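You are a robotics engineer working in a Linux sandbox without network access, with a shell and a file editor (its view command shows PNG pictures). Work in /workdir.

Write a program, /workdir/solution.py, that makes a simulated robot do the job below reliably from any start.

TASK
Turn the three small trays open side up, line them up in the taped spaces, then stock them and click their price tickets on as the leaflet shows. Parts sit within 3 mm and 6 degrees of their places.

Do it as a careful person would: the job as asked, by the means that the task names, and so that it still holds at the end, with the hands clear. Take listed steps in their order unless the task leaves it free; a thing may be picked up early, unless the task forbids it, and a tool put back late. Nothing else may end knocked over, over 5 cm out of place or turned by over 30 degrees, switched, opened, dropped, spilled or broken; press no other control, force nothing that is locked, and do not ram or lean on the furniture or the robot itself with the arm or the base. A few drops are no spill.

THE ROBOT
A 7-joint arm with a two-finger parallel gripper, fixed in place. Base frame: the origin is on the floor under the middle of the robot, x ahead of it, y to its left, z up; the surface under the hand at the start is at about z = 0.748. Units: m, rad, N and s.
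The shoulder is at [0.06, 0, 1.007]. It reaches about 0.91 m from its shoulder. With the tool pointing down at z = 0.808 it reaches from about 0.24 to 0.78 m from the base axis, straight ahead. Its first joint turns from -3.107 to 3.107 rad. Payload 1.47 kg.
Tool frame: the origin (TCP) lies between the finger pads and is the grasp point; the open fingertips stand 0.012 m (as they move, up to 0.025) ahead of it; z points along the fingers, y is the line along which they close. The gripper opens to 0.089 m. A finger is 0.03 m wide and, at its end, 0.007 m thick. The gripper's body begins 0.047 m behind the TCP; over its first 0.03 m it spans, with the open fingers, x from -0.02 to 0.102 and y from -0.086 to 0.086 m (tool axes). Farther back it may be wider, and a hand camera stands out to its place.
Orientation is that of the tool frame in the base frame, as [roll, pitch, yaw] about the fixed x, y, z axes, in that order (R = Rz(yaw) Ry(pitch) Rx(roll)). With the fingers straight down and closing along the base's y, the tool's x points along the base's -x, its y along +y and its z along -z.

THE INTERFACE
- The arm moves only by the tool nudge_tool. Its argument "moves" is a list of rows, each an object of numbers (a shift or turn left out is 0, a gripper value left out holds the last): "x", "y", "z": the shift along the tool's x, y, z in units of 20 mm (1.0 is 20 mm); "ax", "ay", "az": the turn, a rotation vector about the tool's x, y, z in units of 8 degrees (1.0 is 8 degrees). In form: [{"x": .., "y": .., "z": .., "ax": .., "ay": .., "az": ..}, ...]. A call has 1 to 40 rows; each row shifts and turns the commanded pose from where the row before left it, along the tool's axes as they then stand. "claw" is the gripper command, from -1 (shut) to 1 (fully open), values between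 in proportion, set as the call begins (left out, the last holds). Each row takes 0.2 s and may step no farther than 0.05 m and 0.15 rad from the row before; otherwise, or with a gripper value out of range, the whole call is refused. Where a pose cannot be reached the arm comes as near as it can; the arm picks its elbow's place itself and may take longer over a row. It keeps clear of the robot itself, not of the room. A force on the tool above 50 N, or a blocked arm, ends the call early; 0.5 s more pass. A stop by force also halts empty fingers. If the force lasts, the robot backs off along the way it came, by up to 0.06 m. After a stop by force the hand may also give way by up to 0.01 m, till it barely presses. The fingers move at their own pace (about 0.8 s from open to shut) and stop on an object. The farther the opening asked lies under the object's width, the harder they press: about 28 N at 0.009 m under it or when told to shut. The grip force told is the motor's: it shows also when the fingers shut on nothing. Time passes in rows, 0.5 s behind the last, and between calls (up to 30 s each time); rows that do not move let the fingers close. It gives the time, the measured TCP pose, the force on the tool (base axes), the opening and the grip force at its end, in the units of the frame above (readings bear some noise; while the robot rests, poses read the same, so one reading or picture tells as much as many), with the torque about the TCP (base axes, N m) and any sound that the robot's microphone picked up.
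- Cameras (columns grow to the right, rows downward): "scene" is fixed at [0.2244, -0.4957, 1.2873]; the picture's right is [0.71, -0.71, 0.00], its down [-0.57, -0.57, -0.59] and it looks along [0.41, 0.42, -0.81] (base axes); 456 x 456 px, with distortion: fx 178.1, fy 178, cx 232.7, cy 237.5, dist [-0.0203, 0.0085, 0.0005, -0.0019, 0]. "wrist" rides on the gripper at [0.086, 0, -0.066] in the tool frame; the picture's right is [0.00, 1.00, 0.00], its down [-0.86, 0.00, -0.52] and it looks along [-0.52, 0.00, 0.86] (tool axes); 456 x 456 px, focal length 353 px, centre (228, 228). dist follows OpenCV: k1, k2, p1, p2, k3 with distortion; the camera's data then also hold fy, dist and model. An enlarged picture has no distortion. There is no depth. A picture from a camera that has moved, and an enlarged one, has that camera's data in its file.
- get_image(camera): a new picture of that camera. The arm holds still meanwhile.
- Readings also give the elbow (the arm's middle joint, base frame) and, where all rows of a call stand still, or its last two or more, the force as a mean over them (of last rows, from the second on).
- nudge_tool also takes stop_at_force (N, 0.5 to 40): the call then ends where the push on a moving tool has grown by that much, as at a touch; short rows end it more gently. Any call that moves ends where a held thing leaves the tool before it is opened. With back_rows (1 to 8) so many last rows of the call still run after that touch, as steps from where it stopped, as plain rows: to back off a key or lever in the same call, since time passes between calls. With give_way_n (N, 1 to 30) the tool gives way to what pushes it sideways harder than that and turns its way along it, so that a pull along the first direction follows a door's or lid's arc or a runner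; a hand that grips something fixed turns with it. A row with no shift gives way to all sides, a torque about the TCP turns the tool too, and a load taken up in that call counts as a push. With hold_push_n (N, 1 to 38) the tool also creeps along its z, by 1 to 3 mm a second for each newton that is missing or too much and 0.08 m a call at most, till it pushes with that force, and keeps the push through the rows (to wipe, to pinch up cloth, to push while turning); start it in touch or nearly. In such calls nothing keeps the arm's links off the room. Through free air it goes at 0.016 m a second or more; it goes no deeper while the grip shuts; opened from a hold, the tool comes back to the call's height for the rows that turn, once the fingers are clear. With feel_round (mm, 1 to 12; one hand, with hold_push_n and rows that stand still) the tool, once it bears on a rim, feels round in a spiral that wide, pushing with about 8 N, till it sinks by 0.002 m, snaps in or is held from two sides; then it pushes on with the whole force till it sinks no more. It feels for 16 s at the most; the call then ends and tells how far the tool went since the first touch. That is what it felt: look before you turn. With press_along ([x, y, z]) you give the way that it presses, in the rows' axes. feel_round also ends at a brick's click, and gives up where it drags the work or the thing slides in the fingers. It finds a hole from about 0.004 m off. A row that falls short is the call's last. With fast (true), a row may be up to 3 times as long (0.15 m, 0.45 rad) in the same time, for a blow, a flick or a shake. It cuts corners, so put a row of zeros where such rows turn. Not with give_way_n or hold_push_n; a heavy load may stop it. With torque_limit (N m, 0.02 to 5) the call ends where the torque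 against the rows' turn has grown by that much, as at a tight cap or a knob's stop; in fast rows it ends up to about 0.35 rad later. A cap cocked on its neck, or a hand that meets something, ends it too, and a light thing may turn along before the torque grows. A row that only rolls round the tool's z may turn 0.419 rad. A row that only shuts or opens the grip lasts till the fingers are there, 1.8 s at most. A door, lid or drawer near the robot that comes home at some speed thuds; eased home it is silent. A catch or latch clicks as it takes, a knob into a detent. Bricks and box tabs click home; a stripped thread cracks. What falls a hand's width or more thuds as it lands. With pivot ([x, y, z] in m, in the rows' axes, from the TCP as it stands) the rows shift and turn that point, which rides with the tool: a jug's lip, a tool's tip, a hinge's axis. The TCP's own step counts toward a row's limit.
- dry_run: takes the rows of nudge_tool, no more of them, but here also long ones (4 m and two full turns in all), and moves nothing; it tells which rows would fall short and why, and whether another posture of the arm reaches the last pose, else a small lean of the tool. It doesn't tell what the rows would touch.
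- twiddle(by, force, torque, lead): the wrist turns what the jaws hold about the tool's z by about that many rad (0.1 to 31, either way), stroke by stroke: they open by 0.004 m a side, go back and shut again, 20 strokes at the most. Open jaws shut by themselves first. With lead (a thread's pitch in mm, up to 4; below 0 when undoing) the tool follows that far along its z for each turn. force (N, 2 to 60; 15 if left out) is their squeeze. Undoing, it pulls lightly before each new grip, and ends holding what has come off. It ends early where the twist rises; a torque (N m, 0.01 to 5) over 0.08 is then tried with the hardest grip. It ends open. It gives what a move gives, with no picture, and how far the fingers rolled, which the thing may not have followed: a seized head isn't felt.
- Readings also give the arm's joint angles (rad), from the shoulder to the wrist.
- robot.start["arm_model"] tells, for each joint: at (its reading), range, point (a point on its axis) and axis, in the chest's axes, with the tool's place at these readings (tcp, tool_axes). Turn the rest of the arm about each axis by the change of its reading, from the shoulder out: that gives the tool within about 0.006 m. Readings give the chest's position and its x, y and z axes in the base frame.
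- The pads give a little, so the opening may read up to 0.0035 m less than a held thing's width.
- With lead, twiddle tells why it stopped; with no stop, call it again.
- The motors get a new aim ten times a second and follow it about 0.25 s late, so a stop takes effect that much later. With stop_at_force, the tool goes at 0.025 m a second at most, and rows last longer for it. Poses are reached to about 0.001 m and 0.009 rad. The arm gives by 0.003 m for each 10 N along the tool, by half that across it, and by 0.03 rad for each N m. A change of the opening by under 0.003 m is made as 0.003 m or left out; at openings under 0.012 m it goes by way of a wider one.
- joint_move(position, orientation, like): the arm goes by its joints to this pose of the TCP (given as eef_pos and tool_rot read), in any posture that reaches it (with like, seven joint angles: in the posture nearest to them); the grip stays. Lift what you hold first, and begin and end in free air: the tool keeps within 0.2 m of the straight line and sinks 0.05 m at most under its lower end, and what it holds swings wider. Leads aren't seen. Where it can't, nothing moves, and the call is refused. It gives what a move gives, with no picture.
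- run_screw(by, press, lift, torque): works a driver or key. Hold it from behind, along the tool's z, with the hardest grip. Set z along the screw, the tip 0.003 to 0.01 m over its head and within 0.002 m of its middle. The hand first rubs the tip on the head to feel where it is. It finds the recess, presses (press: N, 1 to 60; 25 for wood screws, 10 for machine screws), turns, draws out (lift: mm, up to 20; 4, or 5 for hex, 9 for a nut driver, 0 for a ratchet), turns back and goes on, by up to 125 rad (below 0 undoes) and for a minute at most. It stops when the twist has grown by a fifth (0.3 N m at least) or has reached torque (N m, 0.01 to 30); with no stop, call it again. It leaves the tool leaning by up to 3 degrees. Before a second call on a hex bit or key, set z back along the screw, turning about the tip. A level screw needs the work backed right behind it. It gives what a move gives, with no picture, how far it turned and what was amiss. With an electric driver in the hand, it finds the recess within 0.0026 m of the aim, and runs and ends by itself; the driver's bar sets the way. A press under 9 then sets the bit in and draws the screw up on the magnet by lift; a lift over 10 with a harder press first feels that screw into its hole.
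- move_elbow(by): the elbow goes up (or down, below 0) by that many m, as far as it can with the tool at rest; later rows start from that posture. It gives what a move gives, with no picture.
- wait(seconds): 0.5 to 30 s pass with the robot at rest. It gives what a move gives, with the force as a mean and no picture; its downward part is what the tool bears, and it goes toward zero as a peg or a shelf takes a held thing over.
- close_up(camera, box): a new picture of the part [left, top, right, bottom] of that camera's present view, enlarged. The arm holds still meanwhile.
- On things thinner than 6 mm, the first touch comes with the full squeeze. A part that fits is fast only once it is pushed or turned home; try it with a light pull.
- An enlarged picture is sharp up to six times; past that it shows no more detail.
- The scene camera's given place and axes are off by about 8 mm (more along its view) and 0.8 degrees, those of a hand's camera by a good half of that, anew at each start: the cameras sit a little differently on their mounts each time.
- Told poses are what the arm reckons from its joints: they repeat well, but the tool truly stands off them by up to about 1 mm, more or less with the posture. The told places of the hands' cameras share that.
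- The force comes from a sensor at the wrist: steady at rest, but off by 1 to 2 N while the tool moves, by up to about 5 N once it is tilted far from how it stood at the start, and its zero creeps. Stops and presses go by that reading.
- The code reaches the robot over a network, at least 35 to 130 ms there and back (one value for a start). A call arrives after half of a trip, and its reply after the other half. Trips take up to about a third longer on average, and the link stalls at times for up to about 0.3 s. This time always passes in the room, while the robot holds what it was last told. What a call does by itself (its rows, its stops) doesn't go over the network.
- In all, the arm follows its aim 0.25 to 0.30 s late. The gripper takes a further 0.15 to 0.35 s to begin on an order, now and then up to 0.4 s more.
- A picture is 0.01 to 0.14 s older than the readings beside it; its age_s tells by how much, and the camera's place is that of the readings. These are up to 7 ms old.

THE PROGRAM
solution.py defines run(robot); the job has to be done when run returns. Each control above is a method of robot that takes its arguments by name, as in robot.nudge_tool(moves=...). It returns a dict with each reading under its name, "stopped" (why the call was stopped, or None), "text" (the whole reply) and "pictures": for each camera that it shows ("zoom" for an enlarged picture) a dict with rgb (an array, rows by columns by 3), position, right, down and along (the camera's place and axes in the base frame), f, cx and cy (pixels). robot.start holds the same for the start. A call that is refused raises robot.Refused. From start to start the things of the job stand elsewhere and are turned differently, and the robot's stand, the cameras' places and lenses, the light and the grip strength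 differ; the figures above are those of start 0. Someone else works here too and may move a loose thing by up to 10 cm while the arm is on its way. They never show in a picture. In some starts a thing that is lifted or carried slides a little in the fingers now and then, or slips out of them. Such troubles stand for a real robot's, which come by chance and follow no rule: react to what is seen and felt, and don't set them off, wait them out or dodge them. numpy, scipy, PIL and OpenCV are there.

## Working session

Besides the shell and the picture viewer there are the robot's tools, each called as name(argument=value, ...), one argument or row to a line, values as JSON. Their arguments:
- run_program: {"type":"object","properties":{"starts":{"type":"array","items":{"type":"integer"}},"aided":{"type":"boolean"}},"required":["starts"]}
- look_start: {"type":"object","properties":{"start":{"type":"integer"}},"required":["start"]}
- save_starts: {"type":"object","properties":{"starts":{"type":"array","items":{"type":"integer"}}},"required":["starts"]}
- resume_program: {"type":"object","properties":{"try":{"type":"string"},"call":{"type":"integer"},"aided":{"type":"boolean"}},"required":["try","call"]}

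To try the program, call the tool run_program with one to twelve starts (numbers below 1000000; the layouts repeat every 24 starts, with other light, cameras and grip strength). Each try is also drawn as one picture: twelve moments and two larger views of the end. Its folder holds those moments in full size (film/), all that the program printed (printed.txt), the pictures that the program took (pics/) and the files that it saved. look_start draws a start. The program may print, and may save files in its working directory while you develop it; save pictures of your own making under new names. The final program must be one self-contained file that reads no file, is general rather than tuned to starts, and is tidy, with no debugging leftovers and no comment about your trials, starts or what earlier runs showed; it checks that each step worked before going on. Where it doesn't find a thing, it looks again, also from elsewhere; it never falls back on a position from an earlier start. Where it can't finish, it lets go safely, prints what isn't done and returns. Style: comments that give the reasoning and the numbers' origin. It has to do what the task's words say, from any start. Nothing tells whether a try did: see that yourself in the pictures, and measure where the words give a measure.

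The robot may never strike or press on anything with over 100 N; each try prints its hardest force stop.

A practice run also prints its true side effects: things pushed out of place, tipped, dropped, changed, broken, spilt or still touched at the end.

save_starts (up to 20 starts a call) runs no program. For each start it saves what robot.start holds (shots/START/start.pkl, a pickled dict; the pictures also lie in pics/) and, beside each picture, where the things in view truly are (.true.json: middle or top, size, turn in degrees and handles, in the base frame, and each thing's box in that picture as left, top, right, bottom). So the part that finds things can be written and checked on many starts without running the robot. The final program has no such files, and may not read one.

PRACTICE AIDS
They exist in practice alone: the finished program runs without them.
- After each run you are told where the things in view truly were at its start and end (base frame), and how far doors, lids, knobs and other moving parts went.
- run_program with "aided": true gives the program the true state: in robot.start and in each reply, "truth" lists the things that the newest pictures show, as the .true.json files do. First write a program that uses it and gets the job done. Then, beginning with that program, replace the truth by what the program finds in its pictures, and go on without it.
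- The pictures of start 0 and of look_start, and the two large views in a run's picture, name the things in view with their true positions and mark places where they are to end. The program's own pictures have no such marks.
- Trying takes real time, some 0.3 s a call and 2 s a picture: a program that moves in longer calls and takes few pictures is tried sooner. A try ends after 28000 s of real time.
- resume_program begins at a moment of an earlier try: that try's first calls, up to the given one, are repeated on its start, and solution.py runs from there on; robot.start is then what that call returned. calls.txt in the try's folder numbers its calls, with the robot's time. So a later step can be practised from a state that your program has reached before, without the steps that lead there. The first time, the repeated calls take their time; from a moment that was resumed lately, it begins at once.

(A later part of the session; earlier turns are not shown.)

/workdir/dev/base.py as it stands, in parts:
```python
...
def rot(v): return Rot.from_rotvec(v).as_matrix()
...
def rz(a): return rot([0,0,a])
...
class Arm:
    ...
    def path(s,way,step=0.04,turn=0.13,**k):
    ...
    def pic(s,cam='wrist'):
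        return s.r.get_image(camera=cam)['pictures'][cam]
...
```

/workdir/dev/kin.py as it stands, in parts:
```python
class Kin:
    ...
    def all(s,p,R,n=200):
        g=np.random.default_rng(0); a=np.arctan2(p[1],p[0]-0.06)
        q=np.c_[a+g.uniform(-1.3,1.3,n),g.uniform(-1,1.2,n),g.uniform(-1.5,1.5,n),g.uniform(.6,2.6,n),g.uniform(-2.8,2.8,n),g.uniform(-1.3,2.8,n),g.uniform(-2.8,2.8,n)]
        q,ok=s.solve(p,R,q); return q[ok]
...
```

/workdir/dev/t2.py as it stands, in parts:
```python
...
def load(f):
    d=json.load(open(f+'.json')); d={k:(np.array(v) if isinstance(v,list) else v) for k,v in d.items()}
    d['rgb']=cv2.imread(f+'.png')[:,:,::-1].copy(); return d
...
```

View /workdir/tmp/a1.png

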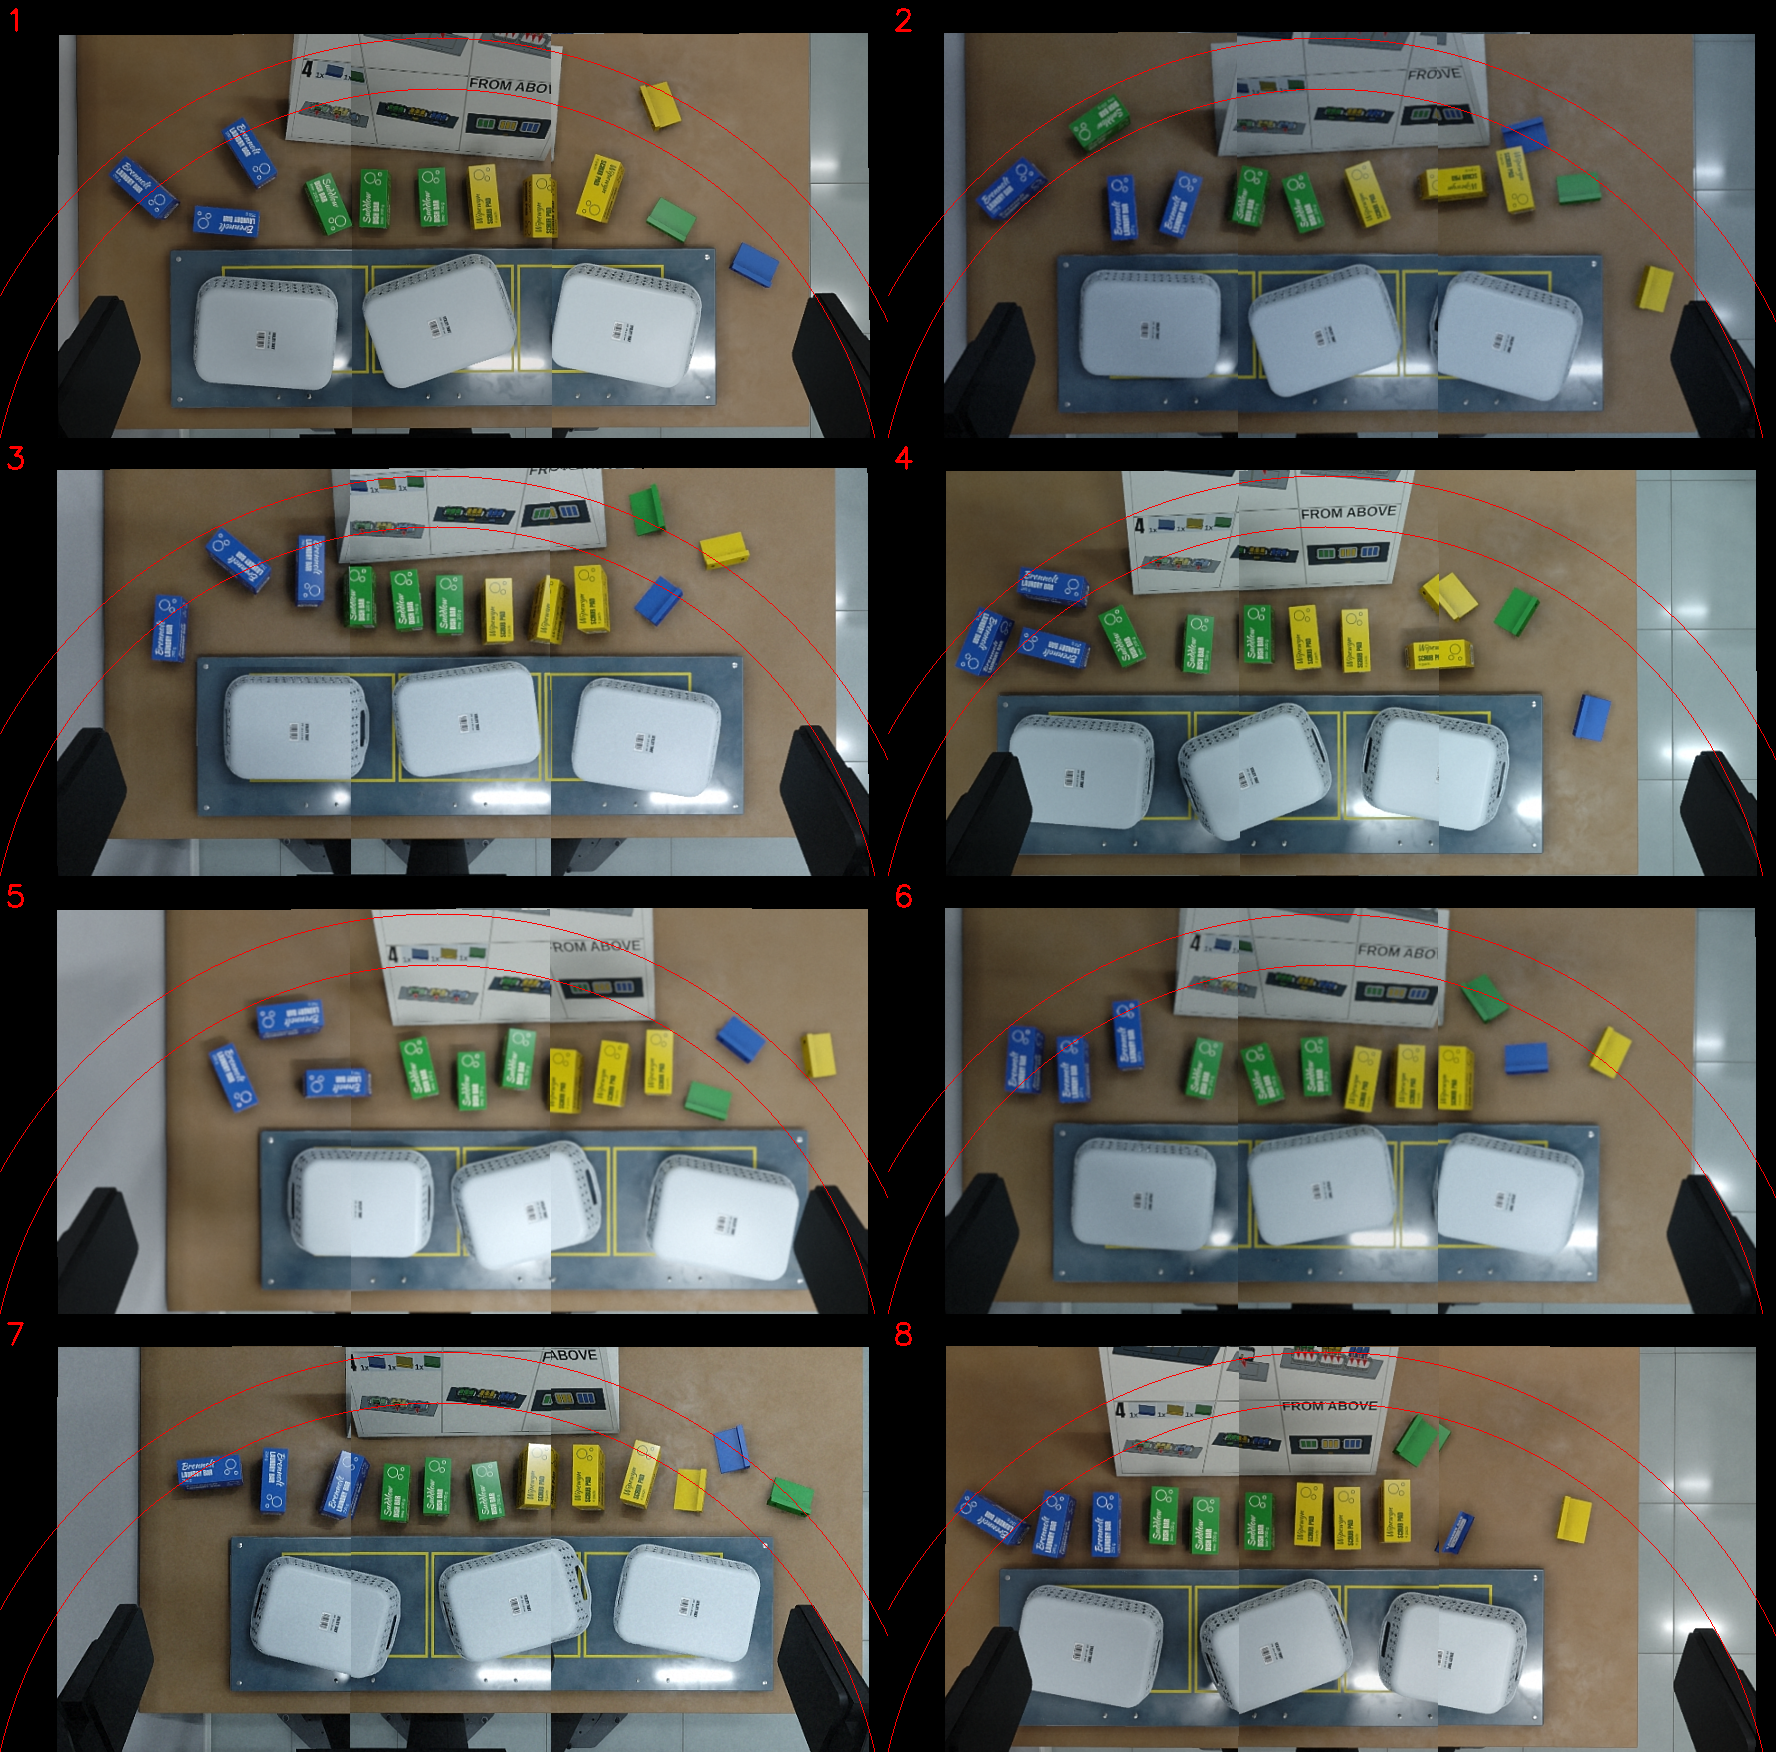

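View /workdir/tmp/a2.png

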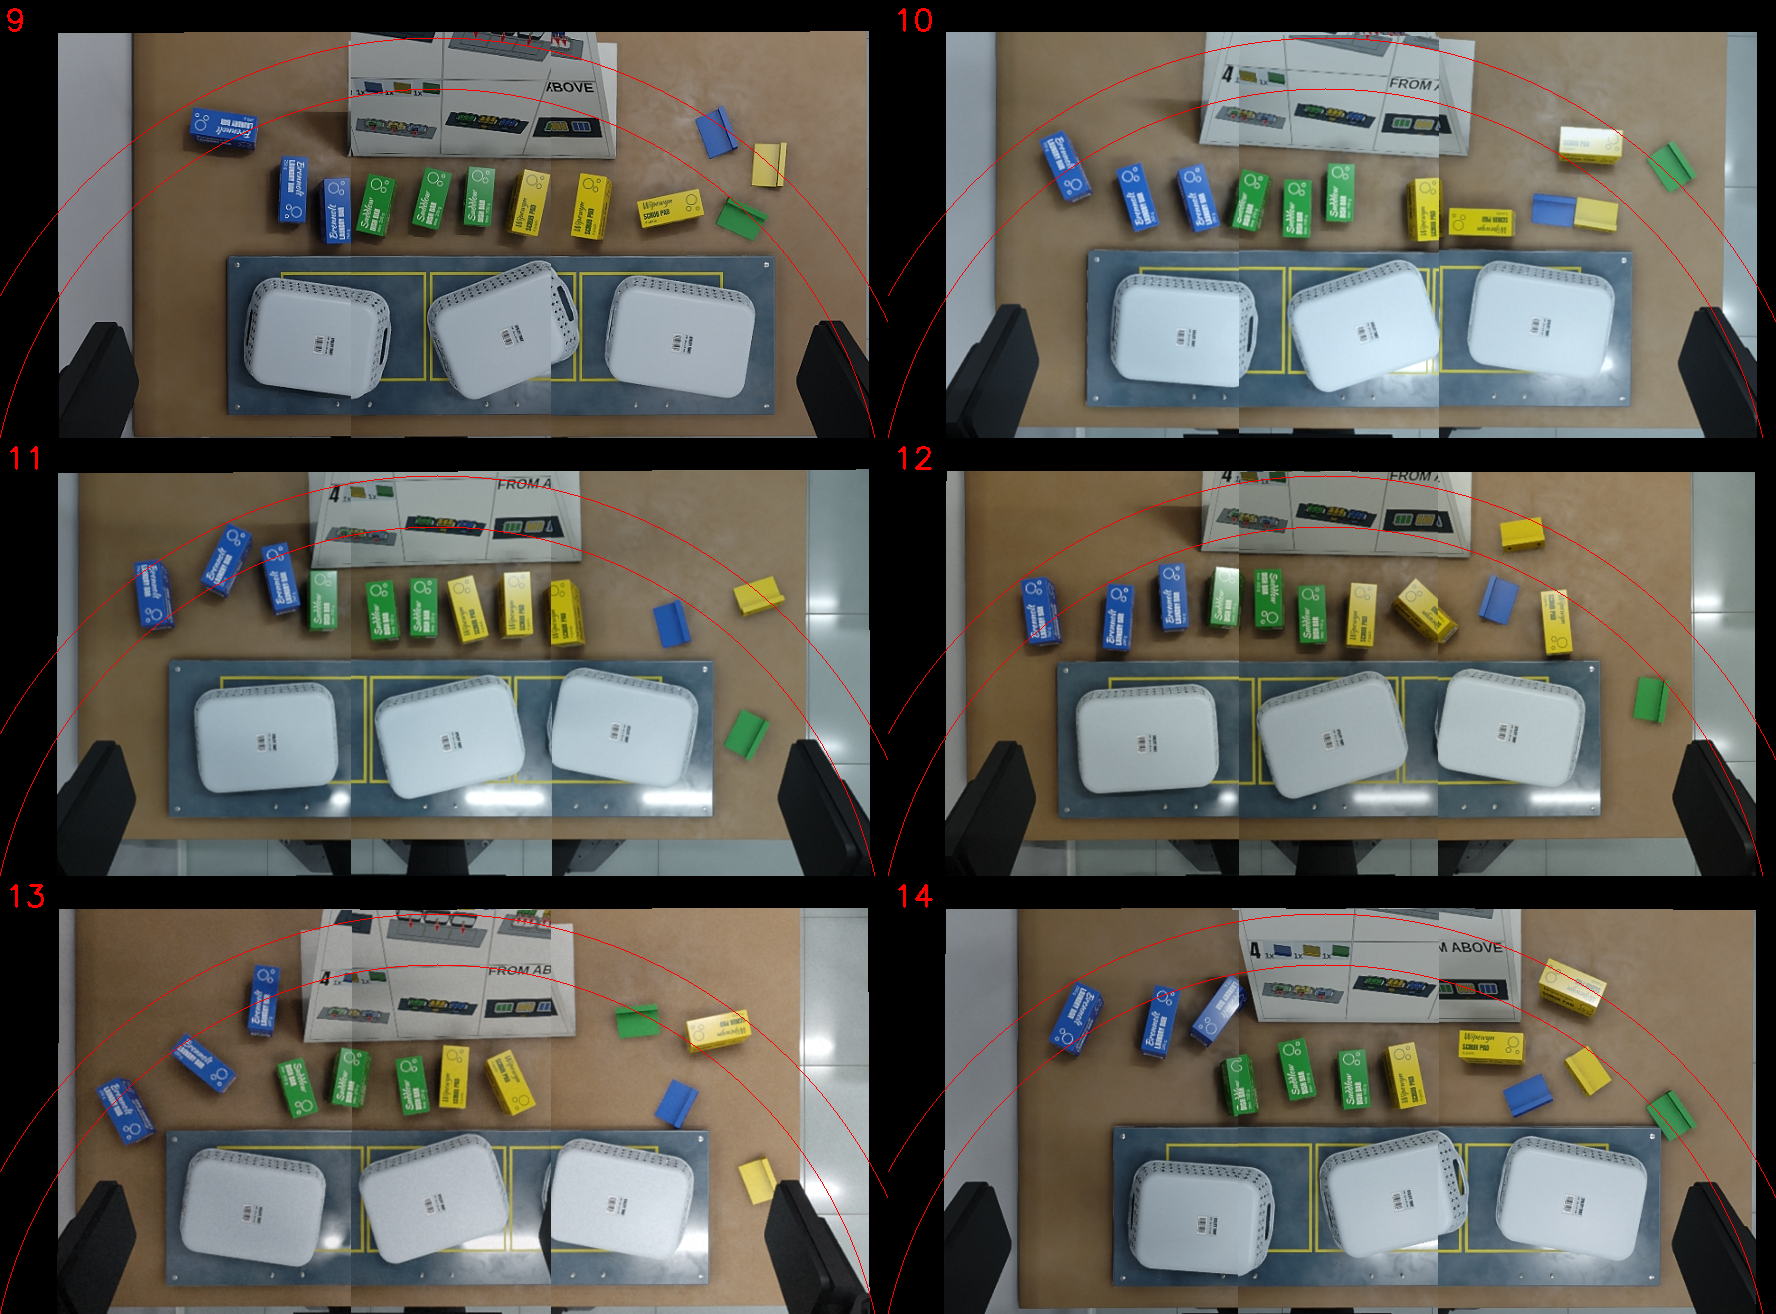

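View /workdir/tmp/a.png

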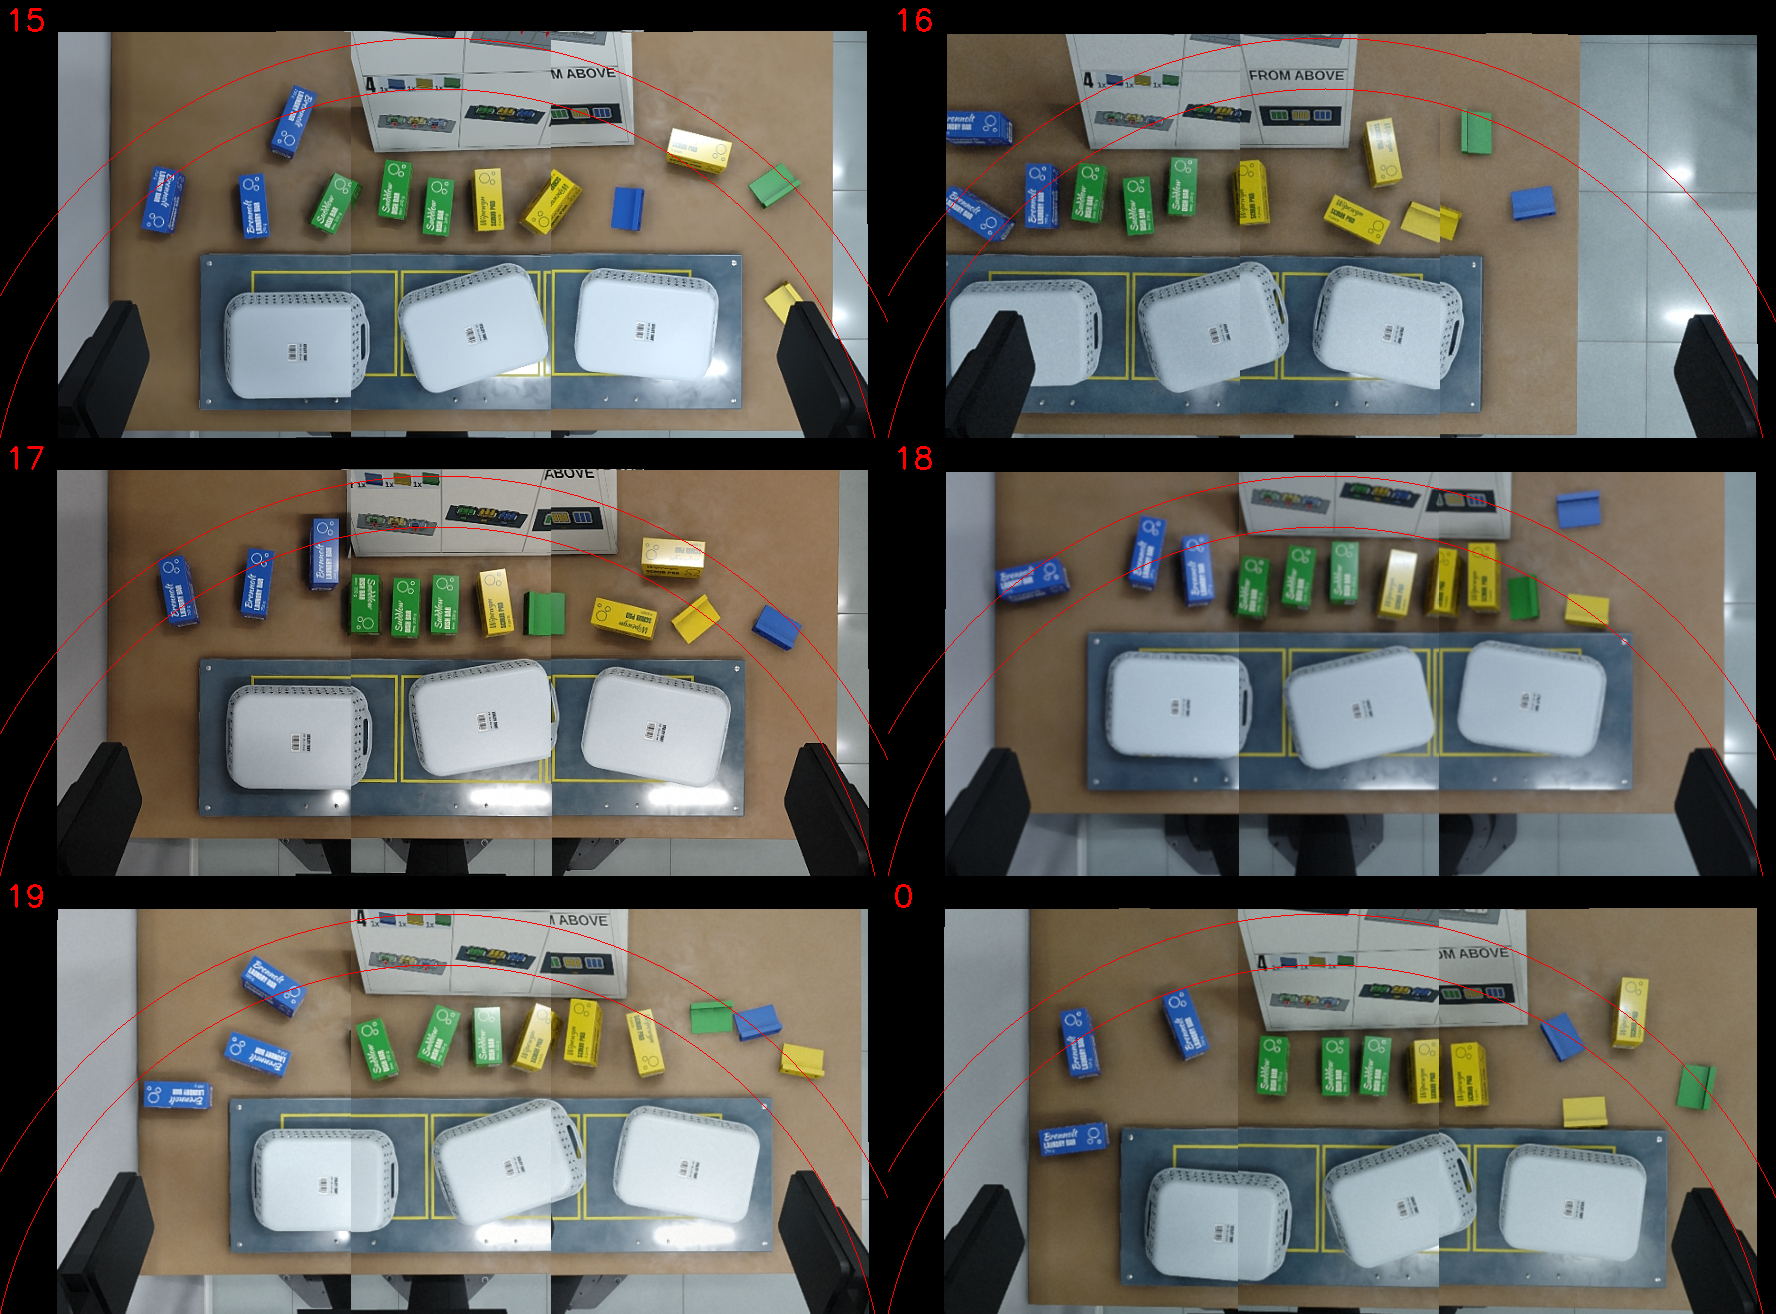

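```bash
cd /workdir; cat > dev/col.py <<'E'
import pickle,numpy as np,cv2
ims=[]
for s in range(20):
    log,st=pickle.load(open(f'data/s{s}.pkl','rb'))
    px=np.concatenate([p['rgb'].reshape(-1,3) for p in log[1:4]]).astype(float)+4
    px=np.concatenate([cv2.GaussianBlur(p['rgb'],(0,0),1).reshape(-1,3) for p in log[1:4]]).astype(float)+4
    px=px[px.max(1)>45]
    u=np.log(px[:,0]/px[:,1]); v=np.log(px[:,2]/px[:,1])
    t=(u>0.08)&(u<.45)&(v<-.1)&(v>-.7); w=(px.min(1)>150)&(abs(u)<.2)&(abs(v)<.2)
    print(s,log[1]['f'],np.round([np.median(u[t]),np.median(v[t]),np.median(px[t,1]),np.median(u[w]),np.median(v[w]),np.median(px[w,1])],2),st['chest position'],np.round(st['eef_pos'],3))
    H=np.histogram2d(v-np.median(v[t]),u-np.median(u[t]),bins=[300,300],range=[[-2.5,1.5],[-2.5,1.5]])[0]
    ims.append(np.clip(np.log1p(H)*40,0,255).astype('u1')[::-1])
cv2.imwrite('tmp/a.png',np.vstack([np.hstack(ims[i:i+5]) for i in range(0,20,5)]))
E
python3 dev/col.py
```

```text
0 352.8 [ 1.30e-01 -2.80e-01  9.70e+01 -8.00e-02  4.00e-02  1.81e+02] [0.0001, 0.0001, 1.007] [ 0.459 -0.062  1.032]
1 352.8 [ 1.70e-01 -2.70e-01  8.30e+01 -6.00e-02  3.00e-02  1.77e+02] [-0.0, -0.0001, 1.0069] [0.441 0.14  1.028]
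2 352.8 [ 1.20e-01 -2.00e-01  7.40e+01 -1.20e-01  9.00e-02  1.75e+02] [-0.0001, -0.0001, 1.007] [ 0.441 -0.18   0.996]
3 352.8 [ 1.30e-01 -2.30e-01  9.10e+01 -9.00e-02  6.00e-02  1.86e+02] [-0.0, 0.0001, 1.0069] [0.365 0.162 1.02 ]
4 352.8 [ 1.10e-01 -2.50e-01  9.90e+01 -1.10e-01  3.00e-02  1.82e+02] [-0.0, 0.0001, 1.0068] [ 0.473 -0.041  1.053]
5 352.8 [ 1.50e-01 -2.40e-01  1.04e+02 -6.00e-02  3.00e-02  1.94e+02] [-0.0001, 0.0, 1.007] [0.432 0.016 1.066]
6 352.8 [ 1.20e-01 -2.30e-01  8.50e+01 -1.00e-01  5.00e-02  1.87e+02] [0.0001, 0.0002, 1.0071] [0.457 0.072 1.058]
7 352.8 [ 1.20e-01 -2.30e-01  9.30e+01 -1.00e-01  5.00e-02  1.91e+02] [-0.0001, -0.0, 1.007] [0.456 0.279 1.036]
8 352.8 [ 1.80e-01 -2.60e-01  1.05e+02 -5.00e-02  2.00e-02  1.73e+02] [-0.0001, -0.0001, 1.007] [ 0.463 -0.007  1.019]
9 352.8 [ 1.80e-01 -2.50e-01  8.80e+01 -7.00e-02  6.00e-02  1.72e+02] [0.0002, 0.0001, 1.0071] [0.361 0.151 1.043]
10 352.8 [ 1.10e-01 -2.20e-01  1.07e+02 -1.00e-01  6.00e-02  1.95e+02] [-0.0, -0.0001, 1.007] [ 0.459 -0.065  1.071]
11 352.8 [ 1.20e-01 -2.40e-01  9.60e+01 -1.00e-01  4.00e-02  1.96e+02] [-0.0001, 0.0, 1.0068] [0.397 0.087 1.059]
12 352.8 [ 1.80e-01 -3.40e-01  9.70e+01 -7.00e-02  2.00e-02  1.82e+02] [-0.0001, 0.0001, 1.0069] [ 0.455 -0.082  1.008]
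13 352.8 [ 1.90e-01 -2.50e-01  9.60e+01 -4.00e-02  1.00e-02  1.78e+02] [-0.0, 0.0, 1.0069] [0.485 0.011 1.082]
14 352.8 [ 1.6e-01 -2.4e-01  9.2e+01 -6.0e-02  4.0e-02  1.8e+02] [0.0001, -0.0, 1.007] [ 0.457 -0.077  1.031]
15 352.8 [ 1.40e-01 -2.30e-01  1.02e+02 -8.00e-02  5.00e-02  1.86e+02] [-0.0001, 0.0, 1.0071] [0.462 0.027 1.001]
16 352.8 [ 1.20e-01 -2.00e-01  1.13e+02 -1.00e-01  4.00e-02  1.79e+02] [-0.0, -0.0001, 1.0071] [0.446 0.124 1.018]
17 352.8 [ 2.20e-01 -3.30e-01  8.90e+01 -3.00e-02  2.00e-02  1.84e+02] [-0.0001, 0.0, 1.0069] [ 0.459 -0.274  0.995]
18 352.8 [ 1.40e-01 -2.00e-01  9.30e+01 -1.00e-01  7.00e-02  1.87e+02] [-0.0, -0.0, 1.0069] [ 0.4   -0.234  1.062]
19 352.8 [ 1.30e-01 -2.20e-01  1.29e+02 -5.00e-02  2.00e-02  1.92e+02] [0.0002, -0.0001, 1.0071] [0.456 0.277 1.018]
```

View /workdir/tmp/a.png

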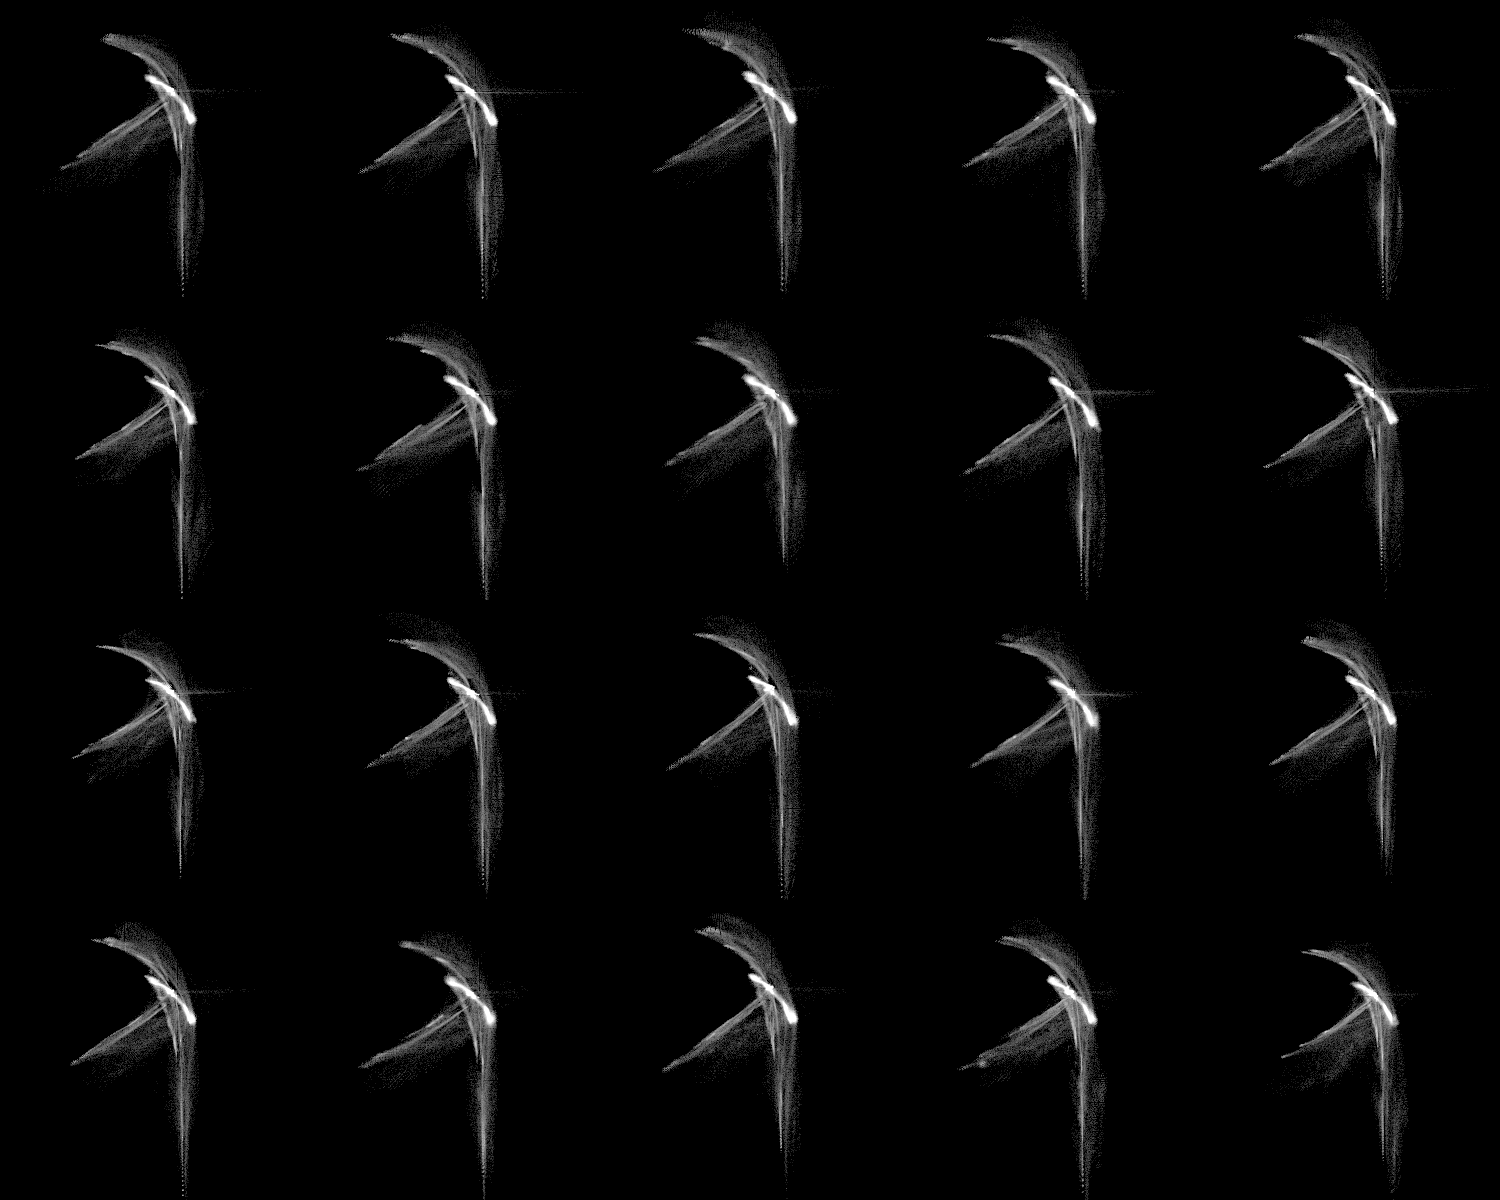

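```bash
mkdir -p /workdir/src; cd /workdir; cat > dev/p1.py <<'E'
import sys,pickle; sys.path.insert(0,'dev')
from base import *
from scipy.ndimage import map_coordinates, gaussian_filter1d
PZ=0.755
class View:
    def __init__(s,pic,gain=1):
        s.rgb=pic['rgb'].astype('f4')*np.float32(gain); s.p0=np.array(pic['position'],float); s.C0=np.c_[pic['right'],pic['down'],pic['along']]
        u,_,vt=np.linalg.svd(s.C0); s.C0=u@vt
        s.f=pic['f']; s.c=np.array([pic['cx'],pic['cy']]); s.mount(np.zeros(6))
    def mount(s,m): s.p=s.p0+s.C0@m[:3]; s.C=s.C0@rot(m[3:])
    def project(s,P):
        d=(np.asarray(P)-s.p)@s.C; return s.c+s.f*d[...,:2]/np.maximum(d[...,2:],1e-3)
def sample(img,uv,fill=np.nan):
    uv=(uv-.5).astype('f4'); return cv2.remap(img,uv[...,0],uv[...,1],cv2.INTER_LINEAR,borderValue=(fill,)*3)
def tape(a=0.0865,b=0.114,pitch=0.238,step=0.008):
    P=[];N=[]
    for k in (-1,0,1):
        for sg in (-1,1):
            for y in np.arange(-0.104,0.105,step): P.append([sg*a,k*pitch+y,0]); N.append([0,1,0])
            for x in np.arange(-0.076,0.077,step): P.append([x,k*pitch+sg*b,0]); N.append([1,0,0])
    return np.array(P),np.array(N,float)
def find_plate(views):
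    res=0.004; X,Y=np.meshgrid(np.arange(0.1,0.75,res),np.arange(-0.9,0.9,res),indexing='ij'); G=np.stack([X,Y,np.full_like(X,PZ)],-1)
    T=[];Yl=[]
    for v in views:
        im=sample(cv2.GaussianBlur(v.rgb,(0,0),1),v.project(G)); R,Gr,B=im.transpose(2,0,1); m=im.max(2)
        t=np.clip((R-B)/(m+10)/0.12-1,-1,1); t[m<40]=np.nan; T.append(t)
        y=np.clip((Gr-B-0.5*np.abs(R-Gr))/(m+10)/0.2-0.5,0,1); y[m<40]=np.nan; Yl.append(y)
    def mean(A): A=np.array(A); return (np.nansum(A,0)/np.maximum(1,np.isfinite(A).sum(0))).astype('f4')
    T=mean(T); Yl=mean(Yl); Yl=Yl-cv2.blur(Yl,(7,7))
    x,y=np.meshgrid(np.arange(-60,61)*res,np.arange(-130,131)*res,indexing='ij'); best=(-1e9,)
    for yaw in np.arange(-12,12.1,1)*D:
        u=np.cos(yaw)*x+np.sin(yaw)*y; w=-np.sin(yaw)*x+np.cos(yaw)*y
        d=np.maximum(np.abs(u+0.014)-0.13,np.abs(w)-0.44); K=(np.sign(d)*(np.abs(d)<0.02)).astype('f4')
        w2=np.abs(w-np.clip(np.round(w/0.238),-1,1)*0.238); K2=(np.abs(np.maximum(np.abs(u)-0.0865,w2-0.114))<0.003).astype('f4')
        S=cv2.filter2D(T,-1,K/np.abs(K).sum(),borderType=0)+2*cv2.filter2D(Yl,-1,K2/K2.sum(),borderType=0)
        i=np.unravel_index(S.argmax(),S.shape)
        if S[i]>best[0]: best=(S[i],X[i],Y[i],yaw)
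    return best
def calibrate(views,pl,free):
    x=np.r_[np.zeros(6),pl,PZ,0.0865,0.114,0.238,1.0]
    sig=np.r_[[0.004]*3,[0.01]*3,1,1,1,free]
    x0=x.copy()
    for v in views: v.yel=(np.minimum(v.rgb[...,0],v.rgb[...,1])-v.rgb[...,2]); v.f0=v.f
    def model(x):
        P,N=tape(*x[10:13]); R=rz(x[8]); return P@R.T+[x[6],x[7],x[9]],N@R.T
    def setx(x):
        for v in views: v.mount(x[:6]); v.f=v.f0*x[13]
    for rng in [0.015,0.008,0.004,0.003,0.003]:
        setx(x); P,N=model(x); obs=[]
        for v in views:
            A=np.cross(N,[0,0,1]); s=np.arange(-rng-0.008,rng+0.008,0.00025)
            use=np.ones(len(P),bool)
            if rng>0.005: use=(np.abs(N@rz(x[8])[:,1])>.5)
            Q=P[:,None]+s[None,:,None]*A[:,None]; uv=v.project(Q); pr=sample(v.yel,uv)
            sm=gaussian_filter1d(np.nan_to_num(pr,nan=0),5,axis=1)
            # both flanks
            e=gaussian_filter1d(np.nan_to_num(pr,nan=0),3,axis=1,order=1)
            sc=(np.roll(e,10,1)-np.roll(e,-10,1))[:,32:-32]; b=sc.argmax(1); i=np.arange(len(P))
            fl=np.minimum(np.roll(e,10,1),-np.roll(e,-10,1))[:,32:-32][i,b]
            ok=use&np.isfinite(pr).all(1)&(fl>2)&(b>0)&(b<sc.shape[1]-1)
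            m=uv[:,32:-32][i,b]; t=v.project(P+N*0.001)-v.project(P); n=np.c_[t[:,1],-t[:,0]]; n/=np.linalg.norm(n,axis=1)[:,None]+1e-9
            obs.append((v,ok,m[ok],n[ok]))
        def f(x):
            setx(x); P,N=model(x)
            return np.r_[np.concatenate([((v.project(P[ok])-m)*n).sum(1) for v,ok,m,n in obs]),(x-x0)/sig*0.3]
        s=least_squares(f,x,loss='soft_l1' if rng>0.005 else 'cauchy',f_scale=0.4 if rng<0.005 else 1,x_scale=0.01); x=s.x
    setx(x); k=0; per=[]
    for o in obs: n=o[1].sum(); per.append(np.median(abs(s.fun[k:k+n])) if n else 0); k+=n
    return x,per,[o[1].sum() for o in obs]
if __name__=='__main__':
  np.set_printoptions(precision=2,suppress=True,linewidth=200); out={}
  for s in range(20):
    log,st=pickle.load(open(f'data/s{s}.pkl','rb'))
    px=np.concatenate([p['rgb'].reshape(-1,3) for p in log[1:4]]).astype(float); w=(px.min(1)>140)&(px.max(1)<240)&(np.ptp(px,axis=1)<45); g=np.median(px[w],0); g=g[1]/g
    V=[View(p,g) for p in log]; b=find_plate(V[1:4])
    x,per,n=calibrate(V,b[1:],eval(sys.argv[1])); out[s]=(x,g)
    print(s,round(float(b[0]),2),x[:3]*1e3,x[3:6]/D,x[6:8]*1e3,round(x[8]/D,2),x[9:]*1e3,np.array(per))
  pickle.dump(out,open('data/cal.pkl','wb'))
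E
time python3 dev/p1.py "[0.02,0.01,0.01,0.01,1e-6]"
```

```text
0 1.48 [ 3.44 -3.33  1.57] [-0.45 -1.01 -0.39] [ 398.38 -703.77] -0.1 [ 754.48   86.36  114.    237.96 1000.  ] [0.   0.03 0.   0.03 0.05 0.02 0.03]
1 1.46 [-0.84  4.29  3.65] [-0.42 -0.1   0.18] [398.84 242.94] 0.18 [ 757.77   85.75  114.08  237.93 1000.  ] [0.01 0.16 0.18 0.2  0.28 0.02 0.02]
2 1.35 [-0.47  0.21 -0.11] [ 0.43 -0.    0.35] [ 270.91 -232.83] 0.21 [ 750.91   86.5   113.98  238.87 1000.  ] [0.09 0.16 0.18 0.1  0.07 0.05 0.24]
3 1.55 [-1.21  1.14  0.05] [ 0.05 -0.2   0.09] [ 456.53 -536.33] 0.1 [ 758.23   86.35  113.99  237.96 1000.  ] [0.   0.01 0.   0.01 0.07 0.   0.  ]
4 1.46 [-1.82 -1.04  0.97] [0.64 0.03 0.12] [399.87 894.05] 0.05 [ 756.92   85.88  114.    237.92 1000.  ] [0.05 0.02 0.01 0.14 0.03 0.01 0.03]
5 1.34 [-0.24  0.74  5.45] [ 0.23 -0.28  0.17] [ 398.97 -154.07] -0.02 [ 755.22   86.27  113.95  238.   1000.  ] [0.11 0.16 0.6  0.06 0.14 0.27 0.24]
6 1.41 [-3.57 -3.37 -0.41] [-0.49  0.25 -0.51] [406.25   0.53] -0.0 [ 758.13   86.11  113.91  237.91 1000.  ] [0.33 0.2  0.19 0.08 0.1  0.16 0.29]
7 1.39 [ -2.33   2.9  -10.04] [ 0.17  0.16 -0.23] [449.79  61.81] 0.06 [ 755.45   86.09  112.41  236.94 1000.  ] [0.02 0.06 0.09 0.14 0.08 0.03 0.07]
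8 1.5 [-0.04 -2.67 -1.88] [ 0.07 -0.4  -0.28] [399.71 -73.84] 0.02 [ 755.93   86.32  114.    238.5  1000.  ] [0.11 0.11 0.15 0.05 0.08 0.04 0.01]
9 1.54 [-2.56 -3.61  6.8 ] [-0.03  0.45  0.01] [ 399.68 -687.12] -0.0 [ 756.34   85.95  114.    237.94 1000.  ] [0.02 0.01 0.04 0.06 0.03 0.01 0.01]
10 1.39 [-3.63 -0.63 -2.08] [-0.54  0.21 -0.6 ] [ 399.67 -145.01] 0.07 [ 757.32   85.88  114.    239.71 1000.  ] [0.04 0.29 0.27 0.2  0.08 0.08 0.08]
11 1.6 [ 2.85 -0.24 -1.8 ] [-0.12 -0.14 -0.14] [450.13 222.34] 0.03 [ 755.82   86.16  114.    238.17 1000.  ] [0.19 0.17 0.17 0.18 0.27 0.02 0.28]
12 1.45 [-1.02  2.39 -3.07] [0.03 0.12 0.38] [448.23  -3.6 ] 0.1 [ 757.94   85.56  113.55  237.1  1000.  ] [0.2  0.17 0.16 0.16 0.25 0.25 0.25]
13 1.42 [  1.95  -0.96 -16.21] [-0.29 -0.05  0.06] [398.97   4.11] -0.01 [ 776.23   84.59  114.68  239.06 1000.  ] [0.25 0.12 0.13 0.43 0.32 0.1  0.09]
14 1.4 [1.38 0.99 6.63] [-0.2   0.46 -0.11] [400.31 -29.6 ] 0.01 [ 754.18   86.5   114.    237.76 1000.  ] [0.07 0.02 0.07 0.07 0.02 0.02 0.09]
15 1.4 [-0.42  0.14 -0.88] [ 0.18 -0.03 -0.34] [ 400.06 -346.3 ] 0.15 [ 749.28   86.03  114.    238.14 1000.  ] [0.   0.11 0.05 0.11 0.04 0.13 0.  ]
16 1.33 [-1.92 -1.84 -3.38] [ 0.39  0.06 -0.57] [399.65 186.8 ] 0.02 [ 756.15   86.1   116.07  238.26 1000.  ] [0.07 0.07 0.03 0.02 0.04 0.02 0.08]
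17 1.59 [-0.82 -2.65  7.04] [-0.49  0.03 -0.46] [450.62 183.32] 0.03 [ 748.21   86.26  114.4   238.8  1000.  ] [0.04 0.06 0.1  0.1  0.16 0.12 0.08]
18 1.59 [-0.6  -1.49  0.71] [ 0.16  0.09 -0.08] [ 499.65 -293.75] 0.02 [ 755.05   86.09  114.1   238.29 1000.  ] [0.03 0.16 0.02 0.16 0.02 0.27 0.26]
19 1.27 [ -2.01   1.09 -13.23] [-0.09  0.32  0.21] [ 450.11 -333.84] 0.04 [ 759.15   86.06  113.97  238.3  1000.  ] [0.   0.01 0.03 0.02 0.01 0.01 0.02]
real	0m18.504s
user	0m18.099s
sys	0m0.236s
```

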